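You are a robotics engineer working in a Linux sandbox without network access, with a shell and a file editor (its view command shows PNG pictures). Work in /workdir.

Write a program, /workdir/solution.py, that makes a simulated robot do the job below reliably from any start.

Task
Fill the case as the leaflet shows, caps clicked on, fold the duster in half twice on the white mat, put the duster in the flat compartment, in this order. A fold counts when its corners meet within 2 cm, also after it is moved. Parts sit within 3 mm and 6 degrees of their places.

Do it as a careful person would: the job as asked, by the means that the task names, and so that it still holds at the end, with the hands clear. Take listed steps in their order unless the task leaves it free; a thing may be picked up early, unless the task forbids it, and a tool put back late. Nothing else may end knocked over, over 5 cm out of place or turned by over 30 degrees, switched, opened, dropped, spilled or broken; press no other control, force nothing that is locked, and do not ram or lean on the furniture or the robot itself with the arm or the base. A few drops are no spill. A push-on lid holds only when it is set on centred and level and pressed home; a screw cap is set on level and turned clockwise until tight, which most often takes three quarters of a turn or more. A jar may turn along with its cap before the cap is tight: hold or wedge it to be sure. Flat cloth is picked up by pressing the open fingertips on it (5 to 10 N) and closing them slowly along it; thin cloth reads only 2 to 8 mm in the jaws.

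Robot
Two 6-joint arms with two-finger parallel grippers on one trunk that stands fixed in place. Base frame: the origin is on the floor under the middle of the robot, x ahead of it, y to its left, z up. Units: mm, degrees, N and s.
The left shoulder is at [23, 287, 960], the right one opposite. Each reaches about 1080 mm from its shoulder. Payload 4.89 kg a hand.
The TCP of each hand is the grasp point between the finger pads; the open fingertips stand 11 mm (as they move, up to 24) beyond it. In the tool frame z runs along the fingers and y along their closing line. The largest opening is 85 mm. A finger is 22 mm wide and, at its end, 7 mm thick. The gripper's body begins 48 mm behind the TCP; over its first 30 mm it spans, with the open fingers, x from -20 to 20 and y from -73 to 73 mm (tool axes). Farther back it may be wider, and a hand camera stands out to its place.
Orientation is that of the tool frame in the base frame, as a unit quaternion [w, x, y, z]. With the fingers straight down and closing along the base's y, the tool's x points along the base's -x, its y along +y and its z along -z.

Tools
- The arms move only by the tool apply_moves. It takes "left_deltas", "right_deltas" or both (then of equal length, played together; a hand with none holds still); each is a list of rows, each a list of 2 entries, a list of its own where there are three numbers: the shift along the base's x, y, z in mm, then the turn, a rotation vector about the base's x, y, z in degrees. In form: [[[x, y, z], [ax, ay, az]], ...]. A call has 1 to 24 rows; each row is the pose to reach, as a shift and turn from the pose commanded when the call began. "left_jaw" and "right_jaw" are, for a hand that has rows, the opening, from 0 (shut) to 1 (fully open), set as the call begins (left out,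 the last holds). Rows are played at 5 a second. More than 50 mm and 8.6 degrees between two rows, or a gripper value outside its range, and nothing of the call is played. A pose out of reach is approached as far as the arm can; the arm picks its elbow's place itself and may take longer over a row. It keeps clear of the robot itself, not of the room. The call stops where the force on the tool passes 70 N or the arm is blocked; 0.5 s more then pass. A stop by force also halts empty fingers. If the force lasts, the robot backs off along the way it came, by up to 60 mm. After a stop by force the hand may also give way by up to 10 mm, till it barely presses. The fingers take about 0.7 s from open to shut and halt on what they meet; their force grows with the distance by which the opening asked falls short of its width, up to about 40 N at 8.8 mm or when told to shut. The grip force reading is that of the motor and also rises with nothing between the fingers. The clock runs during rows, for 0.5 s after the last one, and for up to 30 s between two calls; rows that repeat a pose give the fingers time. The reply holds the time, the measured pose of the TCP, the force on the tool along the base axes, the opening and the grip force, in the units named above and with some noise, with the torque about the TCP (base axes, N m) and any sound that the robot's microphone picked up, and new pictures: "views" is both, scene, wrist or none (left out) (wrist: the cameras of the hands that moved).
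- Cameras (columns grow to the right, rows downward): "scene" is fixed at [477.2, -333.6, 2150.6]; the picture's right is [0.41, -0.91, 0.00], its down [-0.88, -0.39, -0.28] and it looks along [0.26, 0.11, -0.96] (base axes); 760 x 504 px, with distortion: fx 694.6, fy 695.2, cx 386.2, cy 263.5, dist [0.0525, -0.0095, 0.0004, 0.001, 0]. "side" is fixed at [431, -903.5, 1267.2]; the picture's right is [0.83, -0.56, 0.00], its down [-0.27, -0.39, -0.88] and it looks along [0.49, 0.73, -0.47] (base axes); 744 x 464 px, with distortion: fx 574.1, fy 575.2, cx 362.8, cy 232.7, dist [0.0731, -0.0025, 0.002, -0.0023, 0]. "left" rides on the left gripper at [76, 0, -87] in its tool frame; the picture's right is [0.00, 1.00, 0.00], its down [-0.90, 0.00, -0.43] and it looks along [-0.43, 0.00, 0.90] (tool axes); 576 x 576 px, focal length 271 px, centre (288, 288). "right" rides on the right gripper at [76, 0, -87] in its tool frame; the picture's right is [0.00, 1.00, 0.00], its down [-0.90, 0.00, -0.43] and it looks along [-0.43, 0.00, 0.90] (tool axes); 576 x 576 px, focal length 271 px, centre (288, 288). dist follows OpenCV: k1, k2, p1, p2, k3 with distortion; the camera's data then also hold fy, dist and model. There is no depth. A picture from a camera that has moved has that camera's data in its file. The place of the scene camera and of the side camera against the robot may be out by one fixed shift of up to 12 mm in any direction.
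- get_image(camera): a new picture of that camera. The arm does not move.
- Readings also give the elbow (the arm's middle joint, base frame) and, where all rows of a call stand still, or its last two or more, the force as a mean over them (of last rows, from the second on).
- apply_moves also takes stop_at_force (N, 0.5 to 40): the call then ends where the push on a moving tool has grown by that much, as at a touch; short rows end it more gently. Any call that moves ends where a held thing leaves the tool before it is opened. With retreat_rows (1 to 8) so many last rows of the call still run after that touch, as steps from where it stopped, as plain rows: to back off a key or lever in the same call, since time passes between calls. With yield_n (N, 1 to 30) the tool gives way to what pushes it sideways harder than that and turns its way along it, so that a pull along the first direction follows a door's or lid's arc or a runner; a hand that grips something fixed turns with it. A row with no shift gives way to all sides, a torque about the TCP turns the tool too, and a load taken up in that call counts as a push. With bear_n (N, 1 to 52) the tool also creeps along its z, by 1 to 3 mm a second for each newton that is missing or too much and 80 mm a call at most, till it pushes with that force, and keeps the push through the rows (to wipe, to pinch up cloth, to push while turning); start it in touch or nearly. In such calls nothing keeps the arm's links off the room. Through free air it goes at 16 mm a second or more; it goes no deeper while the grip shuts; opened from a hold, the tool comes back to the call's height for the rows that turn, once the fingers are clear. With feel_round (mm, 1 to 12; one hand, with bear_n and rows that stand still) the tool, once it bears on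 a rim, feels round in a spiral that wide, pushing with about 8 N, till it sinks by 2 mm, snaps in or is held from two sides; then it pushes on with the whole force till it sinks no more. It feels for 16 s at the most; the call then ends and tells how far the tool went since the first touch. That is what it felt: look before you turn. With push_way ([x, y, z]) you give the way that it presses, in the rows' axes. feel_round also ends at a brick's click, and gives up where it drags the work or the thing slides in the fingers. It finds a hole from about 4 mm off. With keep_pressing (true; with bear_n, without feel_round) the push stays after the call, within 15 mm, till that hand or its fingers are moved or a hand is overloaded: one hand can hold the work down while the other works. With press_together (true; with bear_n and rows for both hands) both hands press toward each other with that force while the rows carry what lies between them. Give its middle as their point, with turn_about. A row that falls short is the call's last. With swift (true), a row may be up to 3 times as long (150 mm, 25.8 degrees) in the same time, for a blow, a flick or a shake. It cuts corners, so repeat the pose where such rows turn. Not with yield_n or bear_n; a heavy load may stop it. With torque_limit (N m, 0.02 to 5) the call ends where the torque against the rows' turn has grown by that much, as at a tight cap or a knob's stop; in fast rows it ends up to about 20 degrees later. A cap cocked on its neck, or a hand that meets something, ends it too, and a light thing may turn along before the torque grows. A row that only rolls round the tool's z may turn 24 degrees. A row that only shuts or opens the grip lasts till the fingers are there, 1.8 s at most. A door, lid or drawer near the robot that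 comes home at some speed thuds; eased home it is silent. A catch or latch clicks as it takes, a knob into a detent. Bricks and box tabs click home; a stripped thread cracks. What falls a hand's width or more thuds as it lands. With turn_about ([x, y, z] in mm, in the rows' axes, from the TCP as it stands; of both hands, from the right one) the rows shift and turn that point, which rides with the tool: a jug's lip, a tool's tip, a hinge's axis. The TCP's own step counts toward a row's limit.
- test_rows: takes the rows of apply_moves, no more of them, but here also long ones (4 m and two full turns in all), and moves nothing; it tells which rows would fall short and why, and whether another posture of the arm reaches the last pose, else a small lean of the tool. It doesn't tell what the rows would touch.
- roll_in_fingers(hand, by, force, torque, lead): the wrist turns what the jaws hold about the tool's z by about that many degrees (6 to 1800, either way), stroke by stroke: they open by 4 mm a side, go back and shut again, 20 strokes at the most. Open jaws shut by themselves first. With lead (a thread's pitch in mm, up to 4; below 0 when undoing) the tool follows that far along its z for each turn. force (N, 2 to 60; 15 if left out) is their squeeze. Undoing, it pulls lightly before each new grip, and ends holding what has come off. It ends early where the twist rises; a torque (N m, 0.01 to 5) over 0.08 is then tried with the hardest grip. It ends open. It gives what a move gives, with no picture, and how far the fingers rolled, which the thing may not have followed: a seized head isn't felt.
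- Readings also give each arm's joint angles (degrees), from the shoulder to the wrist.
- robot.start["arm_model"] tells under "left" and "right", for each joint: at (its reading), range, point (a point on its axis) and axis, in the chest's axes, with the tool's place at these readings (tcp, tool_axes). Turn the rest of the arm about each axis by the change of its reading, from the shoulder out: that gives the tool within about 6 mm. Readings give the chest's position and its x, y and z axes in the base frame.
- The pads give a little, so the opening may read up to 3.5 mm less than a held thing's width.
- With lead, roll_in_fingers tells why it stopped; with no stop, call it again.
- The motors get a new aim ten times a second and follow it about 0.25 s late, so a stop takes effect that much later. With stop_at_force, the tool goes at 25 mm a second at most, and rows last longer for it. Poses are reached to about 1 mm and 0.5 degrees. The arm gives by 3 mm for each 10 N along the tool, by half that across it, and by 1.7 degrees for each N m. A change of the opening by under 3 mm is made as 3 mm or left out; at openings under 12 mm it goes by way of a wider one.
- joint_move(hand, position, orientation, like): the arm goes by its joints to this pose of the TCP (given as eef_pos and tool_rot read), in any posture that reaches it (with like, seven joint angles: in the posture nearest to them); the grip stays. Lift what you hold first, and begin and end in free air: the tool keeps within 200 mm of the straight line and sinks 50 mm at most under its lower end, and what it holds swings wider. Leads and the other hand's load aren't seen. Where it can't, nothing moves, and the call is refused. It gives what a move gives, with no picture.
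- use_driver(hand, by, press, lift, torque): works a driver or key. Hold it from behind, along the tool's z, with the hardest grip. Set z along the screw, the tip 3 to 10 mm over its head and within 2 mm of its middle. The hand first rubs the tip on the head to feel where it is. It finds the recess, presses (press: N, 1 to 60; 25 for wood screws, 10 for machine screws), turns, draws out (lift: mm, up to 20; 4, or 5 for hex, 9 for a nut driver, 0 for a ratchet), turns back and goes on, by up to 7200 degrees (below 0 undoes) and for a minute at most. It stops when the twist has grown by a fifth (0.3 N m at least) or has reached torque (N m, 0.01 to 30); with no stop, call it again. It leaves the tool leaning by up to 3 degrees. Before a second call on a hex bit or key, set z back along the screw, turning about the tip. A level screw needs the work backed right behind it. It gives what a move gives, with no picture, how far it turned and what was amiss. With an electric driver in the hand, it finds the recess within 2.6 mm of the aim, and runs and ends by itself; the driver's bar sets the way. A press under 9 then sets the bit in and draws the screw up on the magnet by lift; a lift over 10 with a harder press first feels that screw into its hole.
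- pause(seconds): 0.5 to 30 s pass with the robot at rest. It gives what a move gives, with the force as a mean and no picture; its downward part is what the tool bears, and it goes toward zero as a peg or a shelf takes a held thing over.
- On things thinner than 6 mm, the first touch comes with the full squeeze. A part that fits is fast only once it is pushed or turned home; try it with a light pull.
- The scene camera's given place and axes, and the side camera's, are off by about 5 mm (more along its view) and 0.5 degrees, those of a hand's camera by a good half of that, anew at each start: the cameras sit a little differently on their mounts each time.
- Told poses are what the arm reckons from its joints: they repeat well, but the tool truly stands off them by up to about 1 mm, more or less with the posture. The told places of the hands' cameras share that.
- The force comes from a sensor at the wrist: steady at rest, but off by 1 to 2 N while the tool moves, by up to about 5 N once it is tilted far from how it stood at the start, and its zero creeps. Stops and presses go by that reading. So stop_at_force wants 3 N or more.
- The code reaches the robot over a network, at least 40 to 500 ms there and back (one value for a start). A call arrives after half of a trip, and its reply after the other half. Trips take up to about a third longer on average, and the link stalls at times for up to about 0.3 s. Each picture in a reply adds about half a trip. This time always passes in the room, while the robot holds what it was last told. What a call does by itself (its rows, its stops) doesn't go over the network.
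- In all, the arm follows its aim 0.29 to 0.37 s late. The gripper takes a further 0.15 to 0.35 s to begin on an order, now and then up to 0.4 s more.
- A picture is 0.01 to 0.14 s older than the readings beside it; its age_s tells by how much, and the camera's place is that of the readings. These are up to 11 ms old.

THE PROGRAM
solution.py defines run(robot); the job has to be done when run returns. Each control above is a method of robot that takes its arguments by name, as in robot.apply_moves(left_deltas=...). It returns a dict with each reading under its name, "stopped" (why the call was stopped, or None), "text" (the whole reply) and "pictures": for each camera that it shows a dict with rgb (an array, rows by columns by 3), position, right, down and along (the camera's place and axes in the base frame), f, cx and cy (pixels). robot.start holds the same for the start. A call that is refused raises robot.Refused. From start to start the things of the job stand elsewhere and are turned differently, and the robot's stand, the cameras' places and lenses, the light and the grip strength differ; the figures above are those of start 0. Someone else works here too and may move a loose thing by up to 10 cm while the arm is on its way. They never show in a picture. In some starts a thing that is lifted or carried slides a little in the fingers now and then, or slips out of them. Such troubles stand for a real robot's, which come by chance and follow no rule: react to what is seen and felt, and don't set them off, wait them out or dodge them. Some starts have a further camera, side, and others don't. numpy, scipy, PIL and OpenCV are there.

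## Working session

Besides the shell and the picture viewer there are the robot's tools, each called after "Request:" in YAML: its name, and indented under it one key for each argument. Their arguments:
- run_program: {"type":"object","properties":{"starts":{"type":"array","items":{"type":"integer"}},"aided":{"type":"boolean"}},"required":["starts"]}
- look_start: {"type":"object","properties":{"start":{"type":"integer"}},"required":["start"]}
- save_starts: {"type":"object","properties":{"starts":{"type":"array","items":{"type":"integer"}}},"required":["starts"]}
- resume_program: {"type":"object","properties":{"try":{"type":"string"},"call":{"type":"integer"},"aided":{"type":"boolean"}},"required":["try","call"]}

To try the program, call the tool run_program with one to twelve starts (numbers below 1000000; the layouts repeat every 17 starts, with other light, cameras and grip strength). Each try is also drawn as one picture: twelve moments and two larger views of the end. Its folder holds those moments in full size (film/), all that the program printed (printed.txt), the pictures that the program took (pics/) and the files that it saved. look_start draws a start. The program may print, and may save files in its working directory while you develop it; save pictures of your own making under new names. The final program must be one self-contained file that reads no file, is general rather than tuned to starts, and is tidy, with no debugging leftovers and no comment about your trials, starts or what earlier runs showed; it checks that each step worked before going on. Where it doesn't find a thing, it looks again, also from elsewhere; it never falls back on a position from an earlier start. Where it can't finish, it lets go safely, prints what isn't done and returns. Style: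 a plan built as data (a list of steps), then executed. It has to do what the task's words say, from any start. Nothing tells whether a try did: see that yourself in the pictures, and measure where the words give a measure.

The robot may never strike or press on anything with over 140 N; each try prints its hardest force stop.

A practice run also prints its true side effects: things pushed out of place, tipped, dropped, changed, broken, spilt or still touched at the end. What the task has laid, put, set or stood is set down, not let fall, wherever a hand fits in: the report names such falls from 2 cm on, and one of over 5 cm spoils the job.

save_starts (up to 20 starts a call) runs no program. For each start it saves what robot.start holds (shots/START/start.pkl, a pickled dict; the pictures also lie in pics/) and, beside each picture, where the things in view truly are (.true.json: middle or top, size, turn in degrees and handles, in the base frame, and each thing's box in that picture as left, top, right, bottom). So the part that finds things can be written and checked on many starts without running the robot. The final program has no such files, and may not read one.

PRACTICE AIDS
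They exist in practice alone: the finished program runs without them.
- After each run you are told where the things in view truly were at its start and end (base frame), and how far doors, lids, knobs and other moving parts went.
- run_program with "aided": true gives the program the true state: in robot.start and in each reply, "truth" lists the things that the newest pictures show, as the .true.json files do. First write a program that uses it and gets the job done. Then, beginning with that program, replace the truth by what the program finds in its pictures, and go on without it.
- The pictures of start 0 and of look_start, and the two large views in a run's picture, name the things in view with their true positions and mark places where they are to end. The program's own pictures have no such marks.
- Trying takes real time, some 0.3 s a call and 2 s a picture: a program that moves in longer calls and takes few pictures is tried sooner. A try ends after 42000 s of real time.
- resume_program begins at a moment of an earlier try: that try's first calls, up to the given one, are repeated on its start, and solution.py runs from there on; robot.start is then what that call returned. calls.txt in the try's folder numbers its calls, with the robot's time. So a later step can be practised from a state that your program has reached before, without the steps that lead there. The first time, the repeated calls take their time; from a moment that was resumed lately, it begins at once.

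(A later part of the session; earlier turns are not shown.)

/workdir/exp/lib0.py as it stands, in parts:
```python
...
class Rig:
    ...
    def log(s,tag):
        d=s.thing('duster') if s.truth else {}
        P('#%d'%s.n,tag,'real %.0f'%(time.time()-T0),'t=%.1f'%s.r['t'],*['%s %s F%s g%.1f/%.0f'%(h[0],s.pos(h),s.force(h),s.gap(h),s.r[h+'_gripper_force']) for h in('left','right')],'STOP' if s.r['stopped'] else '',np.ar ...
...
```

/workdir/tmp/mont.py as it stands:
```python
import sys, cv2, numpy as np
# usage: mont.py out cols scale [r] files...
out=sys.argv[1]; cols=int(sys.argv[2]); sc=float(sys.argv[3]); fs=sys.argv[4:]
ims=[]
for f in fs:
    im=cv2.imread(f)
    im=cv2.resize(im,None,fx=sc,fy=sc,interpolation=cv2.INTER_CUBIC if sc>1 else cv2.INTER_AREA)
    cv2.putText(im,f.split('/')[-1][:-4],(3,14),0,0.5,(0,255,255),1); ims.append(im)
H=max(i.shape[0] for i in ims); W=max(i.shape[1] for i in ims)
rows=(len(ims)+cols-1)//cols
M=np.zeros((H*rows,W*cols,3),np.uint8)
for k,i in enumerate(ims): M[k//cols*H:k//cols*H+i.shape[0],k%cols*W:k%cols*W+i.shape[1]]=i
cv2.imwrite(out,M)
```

Request:
resume_program:
  try: "runs/005_start2"
  call: 14
  aided: true

```text
start 2: the program ran to its end; ended at 144 s after 63 calls; force stops 0; side effects: none; picture: runs/006_start2/film.png
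truly, at the start (base frame, mm): eyepiece case middle [764.0, -46.0, 752.0], turned -93.0 degrees; red eyepiece middle [867.0, -246.0, 771.0], turned 109.0 degrees; yellow eyepiece middle [614.0, -194.0, 771.0], turned 170.0 degrees; blue eyepiece middle [718.0, -220.0, 771.0], turned -8.0 degrees; brass extender tube middle [647.0, -425.0, 779.0], turned 129.0 degrees; lens fluid bottle middle [716.0, -460.0, 780.0], turned -49.0 degrees; orange dust blower middle [795.0, -255.0, 791.0], turned 131.0 degrees; white eye cap middle [867.0, -346.0, 747.0], turned 74.0 degrees; white eye cap middle [803.0, -464.0, 747.0], turned -20.0 degrees; white eye cap middle [957.0, -351.0, 747.0], turned -157.0 degrees; green tube cap middle [676.0, -324.0, 747.0], turned 45.0 degrees; teal bottle cap middle [584.0, -329.0, 747.0], turned 177.0 degrees; duster middle [703.0, 275.0, 757.0], its own corners [[680.0, 369.0, 743.0], [696.0, 294.0, 742.0], [772.0, 164.0, 743.0], [765.0, 194.0, 743.0]], 22% lying open; white mat top [740.0, 250.0, 742.0], turned -90.0 degrees; flat compartment top [698.0, -43.0, 745.0], turned -93.0 degrees
truly, at the end (base frame, mm): eyepiece case middle [764.0, -46.0, 752.0], turned -93.0 degrees; red eyepiece middle [867.0, -246.0, 771.0], turned 109.0 degrees; yellow eyepiece middle [614.0, -194.0, 771.0], turned 170.0 degrees; blue eyepiece middle [718.0, -220.0, 771.0], turned -8.0 degrees; brass extender tube middle [647.0, -425.0, 779.0], turned 129.0 degrees; lens fluid bottle middle [716.0, -460.0, 780.0], turned -49.0 degrees; orange dust blower middle [795.0, -255.0, 791.0], turned 131.0 degrees; white eye cap middle [867.0, -346.0, 747.0], turned 74.0 degrees; white eye cap middle [803.0, -464.0, 747.0], turned -20.0 degrees; white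 eye cap middle [957.0, -351.0, 747.0], turned -157.0 degrees; green tube cap middle [676.0, -324.0, 747.0], turned 45.0 degrees; teal bottle cap middle [584.0, -329.0, 747.0], turned 177.0 degrees; duster middle [700.0, 280.0, 752.0], its own corners [[711.0, 263.0, 744.0], [648.0, 107.0, 743.0], [703.0, 272.0, 743.0], [716.0, 465.0, 741.0]], 52% lying open; white mat top [740.0, 250.0, 742.0], turned -90.0 degrees; flat compartment top [698.0, -43.0, 745.0], turned -93.0 degrees
```

```bash
cd /workdir/runs; d=$(ls -d * | tail -1); cat $d/log.txt | sed 's/ r \[.*\] g[0-9./]*//' | cut -c1-125; python3 ../tmp/mont.py ../tmp/a.png 3 0.7 $(ls $d/pics/*left.png | tail -6)
```

```text
TRY 0 38 40 7 0 across
#3 bear real 119 t=36.1 l [685.1 160.  765.7] F[-1.1  0.5  7.4] g40.8/1  [[714, 264, 743], [679, 123, 748], [705, 274, 743], 
#4 pinch real 145 t=42.4 l [685.5 159.6 767.1] F[ 0.3 -0.9  6.9] g0.0/1  [[714, 264, 743], [685, 124, 753], [705, 274, 743], 
#5 lift real 151 t=43.4 l [684.8 159.8 788.4] F[-0.3 -0.5  0.5] g0.0/0 STOP [[714, 264, 743], [675, 120, 747], [705, 274, 743
#8 rel real 158 t=47.5 l [684.4 151.7 811.9] F[ 0.6 -0.8  0.3] g40.0/0  [[714, 264, 743], [675, 120, 747], [705, 274, 743], [
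TRY 1 38 40 7 6 across
#11 bear real 171 t=51.4 l [680.3 157.8 765.8] F[-1.7  0.2  7.6] g40.0/2  [[714, 264, 743], [675, 120, 747], [705, 274, 743],
#12  c real 177 t=52.9 l [680.7 157.4 766.6] F[-1.9  0.1  9.4] g31.6/3  [[714, 264, 743], [675, 120, 747], [705, 274, 743], [
#13  c real 184 t=54.5 l [680.6 157.4 767.1] F[-0.7 -0.6  7.3] g26.4/1  [[714, 264, 743], [676, 123, 755], [705, 274, 743], [
#14  c real 192 t=56.2 l [680.6 157.2 767.3] F[-2.   0.5  7.7] g18.8/2  [[714, 264, 743], [677, 125, 757], [705, 274, 743], [
#15  c real 205 t=58.7 l [680.8 157.3 767.4] F[-1.1 -0.1  6.9] g13.7/1  [[714, 264, 743], [677, 123, 755], [705, 274, 743], [
#16  c real 217 t=60.6 l [680.5 157.4 767.3] F[-0.8  0.   7.2] g4.0/1  [[714, 264, 743], [677, 123, 754], [705, 274, 743], [7
#17 pinch real 229 t=62.8 l [680.9 157.3 767. ] F[ 0.9 -1.1  6.6] g0.0/34  [[714, 264, 743], [676, 121, 746], [705, 274, 743]
#18 lift real 236 t=63.9 l [680.  157.8 788.9] F[0.3 0.2 0.3] g0.0/33 STOP [[714, 264, 743], [672, 120, 745], [705, 274, 743]
#21 rel real 247 t=68.0 l [680.4 150.  811.8] F[0.5 0.1 0.5] g40.0/0  [[714, 264, 743], [672, 120, 745], [705, 274, 743], [72
TRY 2 38 40 12 6 across
#24 bear real 262 t=72.1 l [678.1 157.2 765.4] F[-2.3  0.7 12.4] g40.4/2  [[714, 264, 743], [672, 120, 746], [705, 274, 743],
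#25  c real 273 t=74.3 l [678.5 157.2 766.5] F[-0.7 -0.8 12.6] g31.6/4  [[714, 264, 743], [672, 122, 751], [705, 274, 743], [
#26  c real 282 t=75.8 l [678.1 157.2 766.9] F[-2.6  0.7 12.7] g26.4/4  [[714, 264, 743], [673, 124, 756], [705, 274, 743], [
#27  c real 289 t=77.3 l [678.  157.2 767.5] F[-0.6 -0.4 12.1] g19.2/4  [[713, 264, 743], [674, 126, 759], [705, 274, 743], [
#28  c real 300 t=79.4 l [678.1 157.2 767.6] F[-2.8  0.7 12.5] g13.2/3  [[713, 264, 743], [676, 127, 759], [705, 274, 743], [
#29  c real 308 t=80.9 l [677.8 157.3 767.5] F[-3.2  1.2 12.7] g4.8/2  [[713, 264, 743], [678, 129, 760], [705, 274, 743], [7
#30 pinch real 319 t=83.0 l [678.  157.4 767.4] F[-1.3  0.5 12. ] g1.6/41  [[713, 264, 743], [679, 131, 758], [705, 274, 743]
#31 lift real 325 t=84.1 l [678.  157.5 787.3] F[ 0.1 -0.5  0.4] g1.6/41  [[713, 265, 743], [678, 131, 776], [704, 274, 743],
#34 rel real 345 t=88.1 l [677.5 149.7 807.4] F[-0.3 -0.3  0.3] g40.4/0  [[713, 265, 743], [669, 113, 750], [705, 273, 743], 
TRY 3 25 40 7 6 along
#37 bear real 363 t=94.4 l [673.  137.7 765.6] F[-1.   1.2  7.4] g40.8/0  [[713, 265, 743], [670, 113, 742], [705, 273, 743],
#38  c real 391 t=100.3 l [673.3 137.9 766.3] F[ 1.1 -0.4  7.1] g33.1/0  [[713, 265, 743], [671, 117, 742], [705, 273, 743], 
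#39  c real 400 t=101.9 l [673.4 138.1 767. ] F[1.1 2.  7.5] g25.6/2  [[712, 265, 743], [672, 120, 742], [705, 273, 743], [72
#40  c real 411 t=104.1 l [673.2 137.5 766.9] F[1.1 0.3 8.1] g19.9/0  [[712, 264, 743], [672, 123, 742], [704, 273, 743], [72
#41  c real 418 t=105.4 l [673.3 137.7 767.1] F[-1.3  0.7  7.9] g12.4/1  [[712, 264, 743], [672, 126, 742], [704, 273, 743], 
#42  c real 430 t=107.6 l [673.3 137.6 767.1] F[ 1.3 -0.6  5.5] g6.0/0  [[712, 264, 743], [673, 128, 742], [704, 273, 743], [
#43 pinch real 443 t=109.8 l [673.2 137.6 767. ] F[ 1.5 -0.7  5.4] g1.6/39  [[712, 264, 743], [673, 129, 742], [704, 273, 743
#44 lift real 453 t=110.9 l [672.4 137.9 789.8] F[0.4 0.1 0.3] g1.6/38  [[712, 264, 743], [672, 132, 759], [704, 273, 743], [
#47 rel real 473 t=115.0 l [671.9 129.9 809.4] F[0.3 0.1 0.8] g39.6/0  [[713, 264, 743], [671, 121, 743], [704, 273, 743], [7
TRY 4 45 60 7 0 across
#50 bear real 495 t=121.2 l [676.9 165.9 762.1] F[0.  0.4 3.5] g60.8/0  [[712, 265, 743], [670, 120, 743], [704, 273, 743], [
#51 pinch real 520 t=124.5 l [677.  165.7 767.4] F[ 0.7 -0.9  7.5] g6.0/26  [[712, 263, 743], [668, 127, 765], [704, 273, 743
#52 lift real 535 t=126.3 l [677.1 165.9 789.4] F[0.6 0.3 0.7] g1.9/41  [[712, 263, 743], [672, 127, 780], [704, 273, 743], [
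#55 rel real 569 t=130.5 l [676.6 157.7 808.9] F[0.7 0.7 1. ] g40.0/0  [[712, 263, 743], [658, 112, 749], [703, 272, 743], [7
TRY 5 22 22 7 0 across
#58 bear real 589 t=135.2 l [661.6 133.9 767.3] F[-1.4  0.1  6.4] g22.1/0  [[712, 263, 743], [656, 106, 746], [703, 272, 743]
#59 pinch real 604 t=138.0 l [662.  134.  767.3] F[ 1.4 -0.8  5.8] g1.6/41  [[712, 263, 743], [655, 105, 746], [703, 272, 743
#60 lift real 611 t=139.1 l [660.7 134.1 789.4] F[0.5 0.  1.5] g1.6/40  [[712, 263, 743], [645, 120, 747], [703, 272, 743], [
#63 rel real 633 t=143.4 l [660.5 125.6 809.9] F[0.5 0.6 0.6] g40.4/0  [[711, 263, 744], [648, 107, 743], [703, 272, 743], [7
```

View /workdir/tmp/a.png

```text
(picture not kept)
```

```bash
cd /workdir
ls runs
```

```text
002_start1
003_start1
004_start12
004_start2
004_start4
004_start7
005_start2
005_start4
005_start7
006_start2
```

```bash
cd /workdir; cat > src/a_base.py <<'E'
"""Fill the eyepiece case, click the caps on, fold the duster twice and put it away."""
import itertools

import cv2
import numpy as np
from scipy.optimize import least_squares
from scipy.spatial.transform import Rotation

LEFT, RIGHT = "left", "right"
HANDS = (LEFT, RIGHT)
UP = np.array([0.0, 0.0, 1.0])
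JAW_MAX = 85.0


class Trouble(Exception):
    """A step cannot be finished."""


# ---------------------------------------------------------------- geometry

def vec(*values):
    return np.array(values, float)


def at(xy, z):
    return vec(xy[0], xy[1], z)


def norm(v):
    return float(np.linalg.norm(v))


def unit(v):
    return np.asarray(v, float) / max(norm(v), 1e-9)


def heading(angle):
    return vec(np.cos(np.radians(angle)), np.sin(np.radians(angle)))


def bearing(v):
    return float(np.degrees(np.arctan2(v[1], v[0])))


def wrap(angle, period=360.0):
    return (angle + period / 2) % period - period / 2


def cross2(a, b):
    return a[..., 0] * b[..., 1] - a[..., 1] * b[..., 0]


def turn(axis, angle):
    return Rotation.from_euler(axis, angle, degrees=True)


def tool(yaw=0.0, lean=0.0):
    """Fingers down, closing across the bearing `yaw`, their tips leaning towards it by `lean`."""
    return turn("z", yaw) * turn("y", -lean) * Rotation.from_quat([0, 1, 0, 0])


# ---------------------------------------------------------------- arm

class Arm:
    """Reach of one arm, from the robot's own arm model."""

    def __init__(self, model, chest):
        points = np.array(model["point"], float)
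        axes = np.array(model["axis"], float)
        tcp = np.array(model["tcp"], float)
        along = np.array(model["tool_axes"], float)[2]
        flat = lambda v: v - axes[1] * (v @ axes[1])
        self.base = points[0] + chest
        self.upper = norm(flat(points[3] - points[1]))
        self.fore = norm(flat(points[4] - points[3]))
        self.hand = float((tcp - points[5]) @ along)
        wrist = tcp - self.hand * along
        self.knuckle = norm(wrist - points[5])
        self.offset = float((wrist - points[0]) @ axes[1])

    def plane(self, position, rotation):
        """Bearing of the arm's plane and the distance from the shoulder to the forearm's end."""
        along = rotation.apply(UP)
        wrist = position - self.hand * along - self.base
        radius = max(norm(wrist[:2]), abs(self.offset) + 1)
        azimuth = bearing(wrist) - np.degrees(np.arcsin(self.offset / radius))
        normal = at(heading(azimuth + 90), 0)
        end = wrist - self.offset * normal - self.knuckle * unit(np.cross(along, normal))
        return azimuth, norm(end)

    def slack(self, position, rotation):
        """Millimetres by which the arm falls short of being stretched out at this pose."""
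        return self.upper + self.fore - self.plane(position, rotation)[1]

    def radial(self, position):
        return bearing(np.asarray(position)[:2] - self.base[:2])
E
cat > tmp/geo.py <<'E'
import pickle, json, cv2
exec(open('src/a_base.py').read())
for i in range(17):
    s=pickle.load(open(f'shots/{i}/start.pkl','rb'))
    th={}
    for c in ('scene','side','left','right'):
        for x in json.load(open(f'shots/{i}/pics/000_{c}.true.json'))['things']: th[x['name']]=x
    A={h:Arm(s['arm_model'][h],np.array(s['chest position'])) for h in HANDS}
    if i<2:
        for h in HANDS:
            q=s[h+'_tool_rot']; print(vars(A[h]),A[h].plane(np.array(s[h+'_eef_pos']),Rotation.from_quat([*q[1:],q[0]])),s[h+'_joint angles'])
    m=np.array(th['white mat']['top']); c=np.array(th['eyepiece case']['centre']); L=th.get('eyepiece leaflet')
    # table edge from the scene picture
    p=s['pictures']['scene']; xs=np.arange(m[0]-330,m[0]+600); ys=np.arange(m[1]-900,m[1]+600)
    X,Y=np.meshgrid(xs,ys,indexing='ij'); Q=np.stack([X,Y,0*X+740],-1)-p['position']
    u=Q@p['right']/(Q@p['along']); v=Q@p['down']/(Q@p['along']); r2=u*u+v*v; k=1+p['dist'][0]*r2+p['dist'][1]*r2*r2
    o=cv2.remap(p['rgb'],(u*k*p['f']+p['cx']).astype('f4'),(v*k*p['fy']+p['cy']).astype('f4'),1).astype(int)
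    g=(o[...,1]>1.35*o[...,0])&(o[...,2]<1.25*o[...,1])&(o[...,1]>30)
    gx=xs[g.sum(1)>150]; gy=ys[g.sum(0)>80]
    print(i,'mat',m[:2],'case-mat',(c-m)[:2],'table x',gx[[0,-1]]-m[0],'y',gy[[0,-1]]-m[1],'leaflet',None if L is None else ((np.array(L['centre'])-m)[:2],L['yaw']))
print(sorted(th))
E
python3 tmp/geo.py
```

```text
{'base': array([ 60.1, 420. , 960. ]), 'upper': 425.03213000252055, 'fore': 391.9740534984959, 'hand': 242.12197, 'knuckle': 99.98732206870795, 'offset': -134.0641961345705} (np.float64(-15.639744616953664), 604.9367286396503) [15.6, 20.1, 0.0, 84.6, 104.7, 90.0, 15.6]
{'base': array([  60.1, -420. ,  960. ]), 'upper': 424.9494043288281, 'fore': 391.9125379063489, 'hand': 242.07755999999998, 'knuckle': 100.10249563607302, 'offset': 133.9746887688216} (np.float64(-7.507808050701838), 430.76204746572057) [-7.5, -2.3, 0.0, 116.5, 114.1, 90.0, -7.5]
0 mat [840. 150.] case-mat [  42. -319.] table x [-324.  494.] y [-839.  365.] leaflet None
{'base': array([ 60. , 419.9, 960.1]), 'upper': 424.9644151719804, 'fore': 392.00802165757136, 'hand': 242.08032999999998, 'knuckle': 100.01859841519932, 'offset': -133.9823420533682} (np.float64(3.6830310310677774), 584.329357025373) [-3.7, 11.5, 0.0, 88.7, 100.5, 90.2, -4.0]
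{'base': array([  60. , -420.1,  960.1]), 'upper': 425.00675726436026, 'fore': 392.06828098745365, 'hand': 242.06, 'knuckle': 100.02275985481864, 'offset': 134.03677951960003} (np.float64(6.529625214718314), 544.188750569791) [6.6, 9.2, 0.0, 96.5, 105.9, 90.0, 6.5]
1 mat [690. 300.] case-mat [ -11. -310.] table x [-216.  479.] y [-900.  402.] leaflet None
2 mat [740. 250.] case-mat [  24. -296.] table x [-209.  483.] y [-895.  386.] leaflet None
3 mat [440.  50.] case-mat [  -1. -305.] table x [-199.  502.] y [-900.  400.] leaflet None
4 mat [690. 300.] case-mat [  -7. -294.] table x [-330.  369.] y [-900.  370.] leaflet None
5 mat [690. 300.] case-mat [  16. -292.] table x [-201.  497.] y [-835.  377.] leaflet None
6 mat [540. 150.] case-mat [  34. -301.] table x [-200.  497.] y [-900.  486.] leaflet None
7 mat [690. 300.] case-mat [  19. -302.] table x [-202.  499.] y [-900.  418.] leaflet None
8 mat [790. 300.] case-mat [ -12. -308.] table x [-202.  493.] y [-900.  201.] leaflet None
9 mat [740. 200.] case-mat [  38. -307.] table x [-260.  484.] y [-796.  406.] leaflet None
10 mat [740. 150.] case-mat [  45. -312.] table x [-203.  401.] y [-814.  324.] leaflet None
11 mat [790. 300.] case-mat [ -20. -291.] table x [-213.  489.] y [-815.  404.] leaflet None
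12 mat [740. 200.] case-mat [  22. -302.] table x [-209.  491.] y [-826.  385.] leaflet None
13 mat [690. 300.] case-mat [   2. -305.] table x [-207.  500.] y [-900.  394.] leaflet None
14 mat [790. 300.] case-mat [ -20. -298.] table x [-195.  507.] y [-807.  391.] leaflet None
15 mat [790. 200.] case-mat [ -15. -300.] table x [-205.  499.] y [-900.  376.] leaflet None
16 mat [690. 200.] case-mat [ -12. -305.] table x [-202.  493.] y [-894.  224.] leaflet None
['blue eyepiece', 'brass extender tube', 'duster', 'eyepiece case', 'flat compartment', 'green tube cap', 'lens fluid bottle', 'orange dust blower', 'red eyepiece', 'teal bottle cap', 'white eye cap', 'white mat', 'yellow eyepiece']
```

```bash
cd /workdir
cat >> src/a_base.py <<'E'

    def eased(self, position, rotation, slack=18.0):
        """The rotation, leaned outwards no more than it takes to reach the position."""
        axis = at(heading(self.radial(position) - 90), 0)
        for lean in range(0, 62, 2):
            leaned = Rotation.from_rotvec(axis * lean, degrees=True) * rotation
            if self.slack(position, leaned) >= slack:
                break
        return leaned

    def twist(self, position, rotation):
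        """Turn of the last wrist joint, 0 with the camera towards the shoulder."""
        normal = at(heading(self.plane(position, rotation)[0] + 90), 0)
        local = rotation.inv().apply(normal)
        return float(np.degrees(np.arctan2(-local[0], local[1])))
E
cat > src/b_rig.py <<'E'


# ---------------------------------------------------------------- cameras

class View:
    """One picture with the camera's place and lens."""

    def __init__(self, picture, mount=None):
        self.rgb = np.ascontiguousarray(picture["rgb"])
        self.told_position = np.array(picture["position"], float)
        told = np.column_stack([picture[k] for k in ("right", "down", "along")])
        self.told_axes = Rotation.from_matrix(told).as_matrix()
        self.focal = vec(picture["f"], picture.get("fy", picture["f"]))
        self.centre = vec(picture["cx"], picture["cy"]) - 0.5
        self.dist = np.array(picture.get("dist", np.zeros(5)), float)
        self.on_hand = mount is not None
        self.correct(np.zeros(6) if mount is None else mount)

    def correct(self, mount):
        """Apply a shift (mm) and a turn (degrees) of the camera, both in its own axes."""
        self.position = self.told_position + self.told_axes @ mount[:3]
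        self.axes = self.told_axes @ Rotation.from_rotvec(mount[3:], degrees=True).as_matrix()

    def project(self, points):
        local = (np.asarray(points, float) - self.position) @ self.axes
        depth = np.maximum(local[..., 2], 1.0)
        x, y = np.clip(local[..., 0] / depth, -2, 2), np.clip(local[..., 1] / depth, -2, 2)
        k1, k2, p1, p2, k3 = self.dist
        r2 = x * x + y * y
        gain = 1 + r2 * (k1 + r2 * (k2 + r2 * k3))
        bent = np.stack([x * gain + 2 * p1 * x * y + p2 * (r2 + 2 * x * x),
                         y * gain + 2 * p2 * x * y + p1 * (r2 + 2 * y * y)], -1)
        return bent * self.focal + self.centre

    def on_plane(self, pixels, z):
        """Where the rays through the pixels meet the height z."""
        pixels = np.asarray(pixels, float)
        scaled = ((pixels - self.centre) / self.focal).reshape(-1, 1, 2)
        ideal = cv2.undistortPoints(scaled, np.eye(3), self.dist).reshape(pixels.shape)
        rays = np.concatenate([ideal, np.ones_like(ideal[..., :1])], -1) @ self.axes.T
        return self.position + rays * ((z - self.position[2]) / rays[..., 2])[..., None]

    def sees(self, pixels, margin=2):
        """Whether pixels lie in the picture and clear of the camera's own gripper."""
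        rows, columns = self.rgb.shape[:2]
        lowest = self.centre[1] + 0.11 * self.focal[1] if self.on_hand else rows
        return ((pixels[..., 0] >= margin) & (pixels[..., 0] < columns - 1 - margin)
                & (pixels[..., 1] >= margin) & (pixels[..., 1] < lowest - 1 - margin))

    def sample(self, pixels, image=None):
        image = self.rgb if image is None else image
        grid = np.asarray(pixels, np.float32)
        flat = grid.reshape(-1, grid.shape[-2] if grid.ndim > 1 else 1, 2)
        values = cv2.remap(image, flat, None, cv2.INTER_LINEAR, borderMode=cv2.BORDER_REPLICATE)
        return values.reshape(grid.shape[:-1] + image.shape[2:])


class Plan:
    """A picture redrawn as a ground plan at one height; columns run along x, rows along y."""

    def __init__(self, view, middle, half, z, scale=1.0):
        self.origin = np.asarray(middle[:2], float) - half
        self.scale = scale
        xs, ys = (np.arange(0, 2 * h, scale) for h in np.broadcast_to(half, 2))
        x, y = np.meshgrid(xs + self.origin[0], ys + self.origin[1])
        pixels = view.project(np.stack([x, y, np.full_like(x, z)], -1))
        self.seen = view.sees(pixels)
        self.rgb = view.sample(pixels, view.rgb.astype(np.float32)) * self.seen[..., None]

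    def place(self, cells):
        return self.origin + np.asarray(cells, float) * self.scale

    def cell(self, places):
        return (np.asarray(places, float)[..., :2] - self.origin) / self.scale


# ---------------------------------------------------------------- motion

class Rig:
    """The robot's controls, with absolute poses and the latest readings."""

    def __init__(self, robot):
        self.robot = robot
        self.reading = robot.start
        chest = np.array(robot.start["chest position"], float)
        self.arms = {hand: Arm(robot.start["arm_model"][hand], chest) for hand in HANDS}
        self.mounts = {hand: np.zeros(6) for hand in HANDS}

    def position(self, hand):
        return np.array(self.reading[hand + "_eef_pos"], float)

    def rotation(self, hand):
        w, x, y, z = self.reading[hand + "_tool_rot"]
        return Rotation.from_quat([x, y, z, w])

    def force(self, hand):
        return np.array(self.reading[hand + "_contact_force"], float)

    def gap(self, hand):
        return float(self.reading[hand + "_finger_gap"])

    def call(self, control, **arguments):
        reply = getattr(self.robot, control)(**arguments)
        if LEFT + "_eef_pos" in reply:
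            self.reading = reply
        return reply

    def view(self, camera):
        reply = self.call("get_image", camera=camera)
        return View(reply["pictures"][camera], self.mounts.get(camera))

    def turning(self, hand, start, end):
        """Rotation along a leg as a function of its fraction, never through the wrist's stop."""
        first, last = (self.arms[hand].twist(*pose) for pose in (start, end))
        roll = first - last
        rest = (end[1] * turn("z", -roll) * start[1].inv()).as_rotvec()
        angle = np.hypot(roll, np.degrees(norm(rest))) if abs(roll) > 150 else None
        if angle is None:
            roll, rest = 0.0, (end[1] * start[1].inv()).as_rotvec()
            angle = np.degrees(norm(rest))
        else:
            angle = abs(roll) + np.degrees(norm(rest))
        return angle, lambda f: Rotation.from_rotvec(rest * f) * start[1] * turn("z", roll * f)

    def move(self, paths, jaw=None, step=46.0, spin=8.0, dwell=0, **options):
        """Take each hand through its list of (position, rotation); None keeps either as it is.

        Returns why the robot stopped early, or None.
        """
        rows = {hand: [] for hand in paths}
        now = {hand: (self.position(hand), self.rotation(hand)) for hand in paths}
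        for leg in zip(*paths.values()):
            ends = {hand: (now[hand][0] if p is None else np.asarray(p, float),
                           now[hand][1] if r is None else r) for hand, (p, r) in zip(paths, leg)}
            turns = {hand: self.turning(hand, now[hand], ends[hand]) for hand in paths}
            count = max(max(norm(ends[h][0] - now[h][0]) / step, turns[h][0] / spin) for h in paths)
            count = max(1, int(np.ceil(count - 1e-6)))
            for hand in paths:
                shift = ends[hand][0] - now[hand][0]
                rows[hand] += [(now[hand][0] + shift * i / count, turns[hand][1](i / count))
                               for i in range(1, count + 1)]
            now = ends
        for poses in rows.values():
            poses += poses[-1:] * dwell
        total = len(next(iter(rows.values())))
        size = int(np.ceil(total / np.ceil(total / 24)))
        origins = {hand: (self.position(hand), self.rotation(hand)) for hand in paths}
        for first in range(0, total, size):
            arguments = dict(options)
            for hand, poses in rows.items():
                p0, r0 = poses[first - 1] if first else origins[hand]
                arguments[hand + "_deltas"] = [
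                    [(p - p0).tolist(), (r * r0.inv()).as_rotvec(degrees=True).tolist()]
                    for p, r in poses[first:first + size]]
                opening = jaw.get(hand) if isinstance(jaw, dict) else jaw
                if opening is not None:
                    arguments[hand + "_jaw"] = float(np.clip(opening / JAW_MAX, 0, 1))
            stopped = self.call("apply_moves", **arguments)["stopped"]
            if stopped:
                return stopped
        return None

    def go(self, hand, position=None, rotation=None, **options):
        return self.move({hand: [(position, rotation)]}, **options)

    def shift(self, hands, by, **options):
        return self.move({hand: [(self.position(hand) + by, None)] for hand in hands}, **options)

    def stay(self, hands, **options):
        return self.move({hand: [(None, None)] for hand in hands}, **options)

    def travel(self, goals, level, **options):
        """Go to each hand's (position, rotation), sideways only at or above the height `level`."""
        paths = {}
        for hand, (position, rotation) in goals.items():
            arm, here, held = self.arms[hand], self.position(hand), self.rotation(hand)
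            rise, above = at(here, max(here[2], level)), at(position, max(position[2], level))
            paths[hand] = [(rise, arm.eased(rise, held, 8)), (above, arm.eased(above, rotation, 8)),
                           (position, rotation)]
        stands = {hand: [self.position(hand)] + [p for p, _ in path] for hand, path in paths.items()}
        legs = [i for i in range(3) if i == 1 or any(norm(s[i + 1] - s[i]) > 1 for s in stands.values())]
        return self.move({hand: [path[i] for i in legs] for hand, path in paths.items()}, **options)

    def viewpoint(self, hand, target, distance, yaw, lean=0.0):
        """Tool pose that has the target in the middle of the free part of the hand's picture."""
        ray = turn("y", -6).apply(UP)
        for extra in range(0, 45, 3):
            rotation = tool(yaw, lean + extra)
            position = target - rotation.apply(CAMERA + ray * distance)
            if self.arms[hand].slack(position, rotation) > 15:
                break
        return position, rotation
E
python3 - <<'E'
s=open('/workdir/src/a_base.py').read()
s=s.replace("JAW_MAX = 85.0\n","JAW_MAX = 85.0\nCAMERA = np.array([76.0, 0.0, -87.0])  # hand camera in the tool frame\nTIP = 24.0  # how far the shut fingertips stand beyond the TCP\n")
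open('/workdir/src/a_base.py','w').write(s)
s=open('/workdir/src/b_rig.py').read()
s=s.replace('''        roll = first - last
        rest = (end[1] * turn("z", -roll) * start[1].inv()).as_rotvec()
        angle = np.hypot(roll, np.degrees(norm(rest))) if abs(roll) > 150 else None
        if angle is None:
            roll, rest = 0.0, (end[1] * start[1].inv()).as_rotvec()
            angle = np.degrees(norm(rest))
        else:
            angle = abs(roll) + np.degrees(norm(rest))
''','''        roll = first - last if abs(first - last) > 130 else 0.0
        rest = (end[1] * turn("z", -roll) * start[1].inv()).as_rotvec()
        angle = abs(roll) + np.degrees(norm(rest))
''')
open('/workdir/src/b_rig.py','w').write(s)
E
cat > tmp/t1.py <<'E'
import pickle
exec(open('src/a_base.py').read()); exec(open('src/b_rig.py').read())
class R: start=pickle.load(open('shots/1/start.pkl','rb'))
g=Rig(R); p=vec(700,420,800)
for y in(0,40,-120): print(y,g.arms[LEFT].twist(p,tool(y,10)))
a,f=g.turning(LEFT,(p,tool(120)),(p,tool(-110))); print(a,[round(g.arms[LEFT].twist(p,f(t))) for t in (0,.25,.5,.75,1)])
print(g.viewpoint(LEFT,vec(690,300,742),380,0)[0])
E
python3 tmp/t1.py
```

```text
0 -12.76710294287832
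40 29.43706219739993
-120 -135.27583712285983
230.0 [108, 50, -7, -65, -122]
[ 726.27918396  300.         1032.91832024]
```

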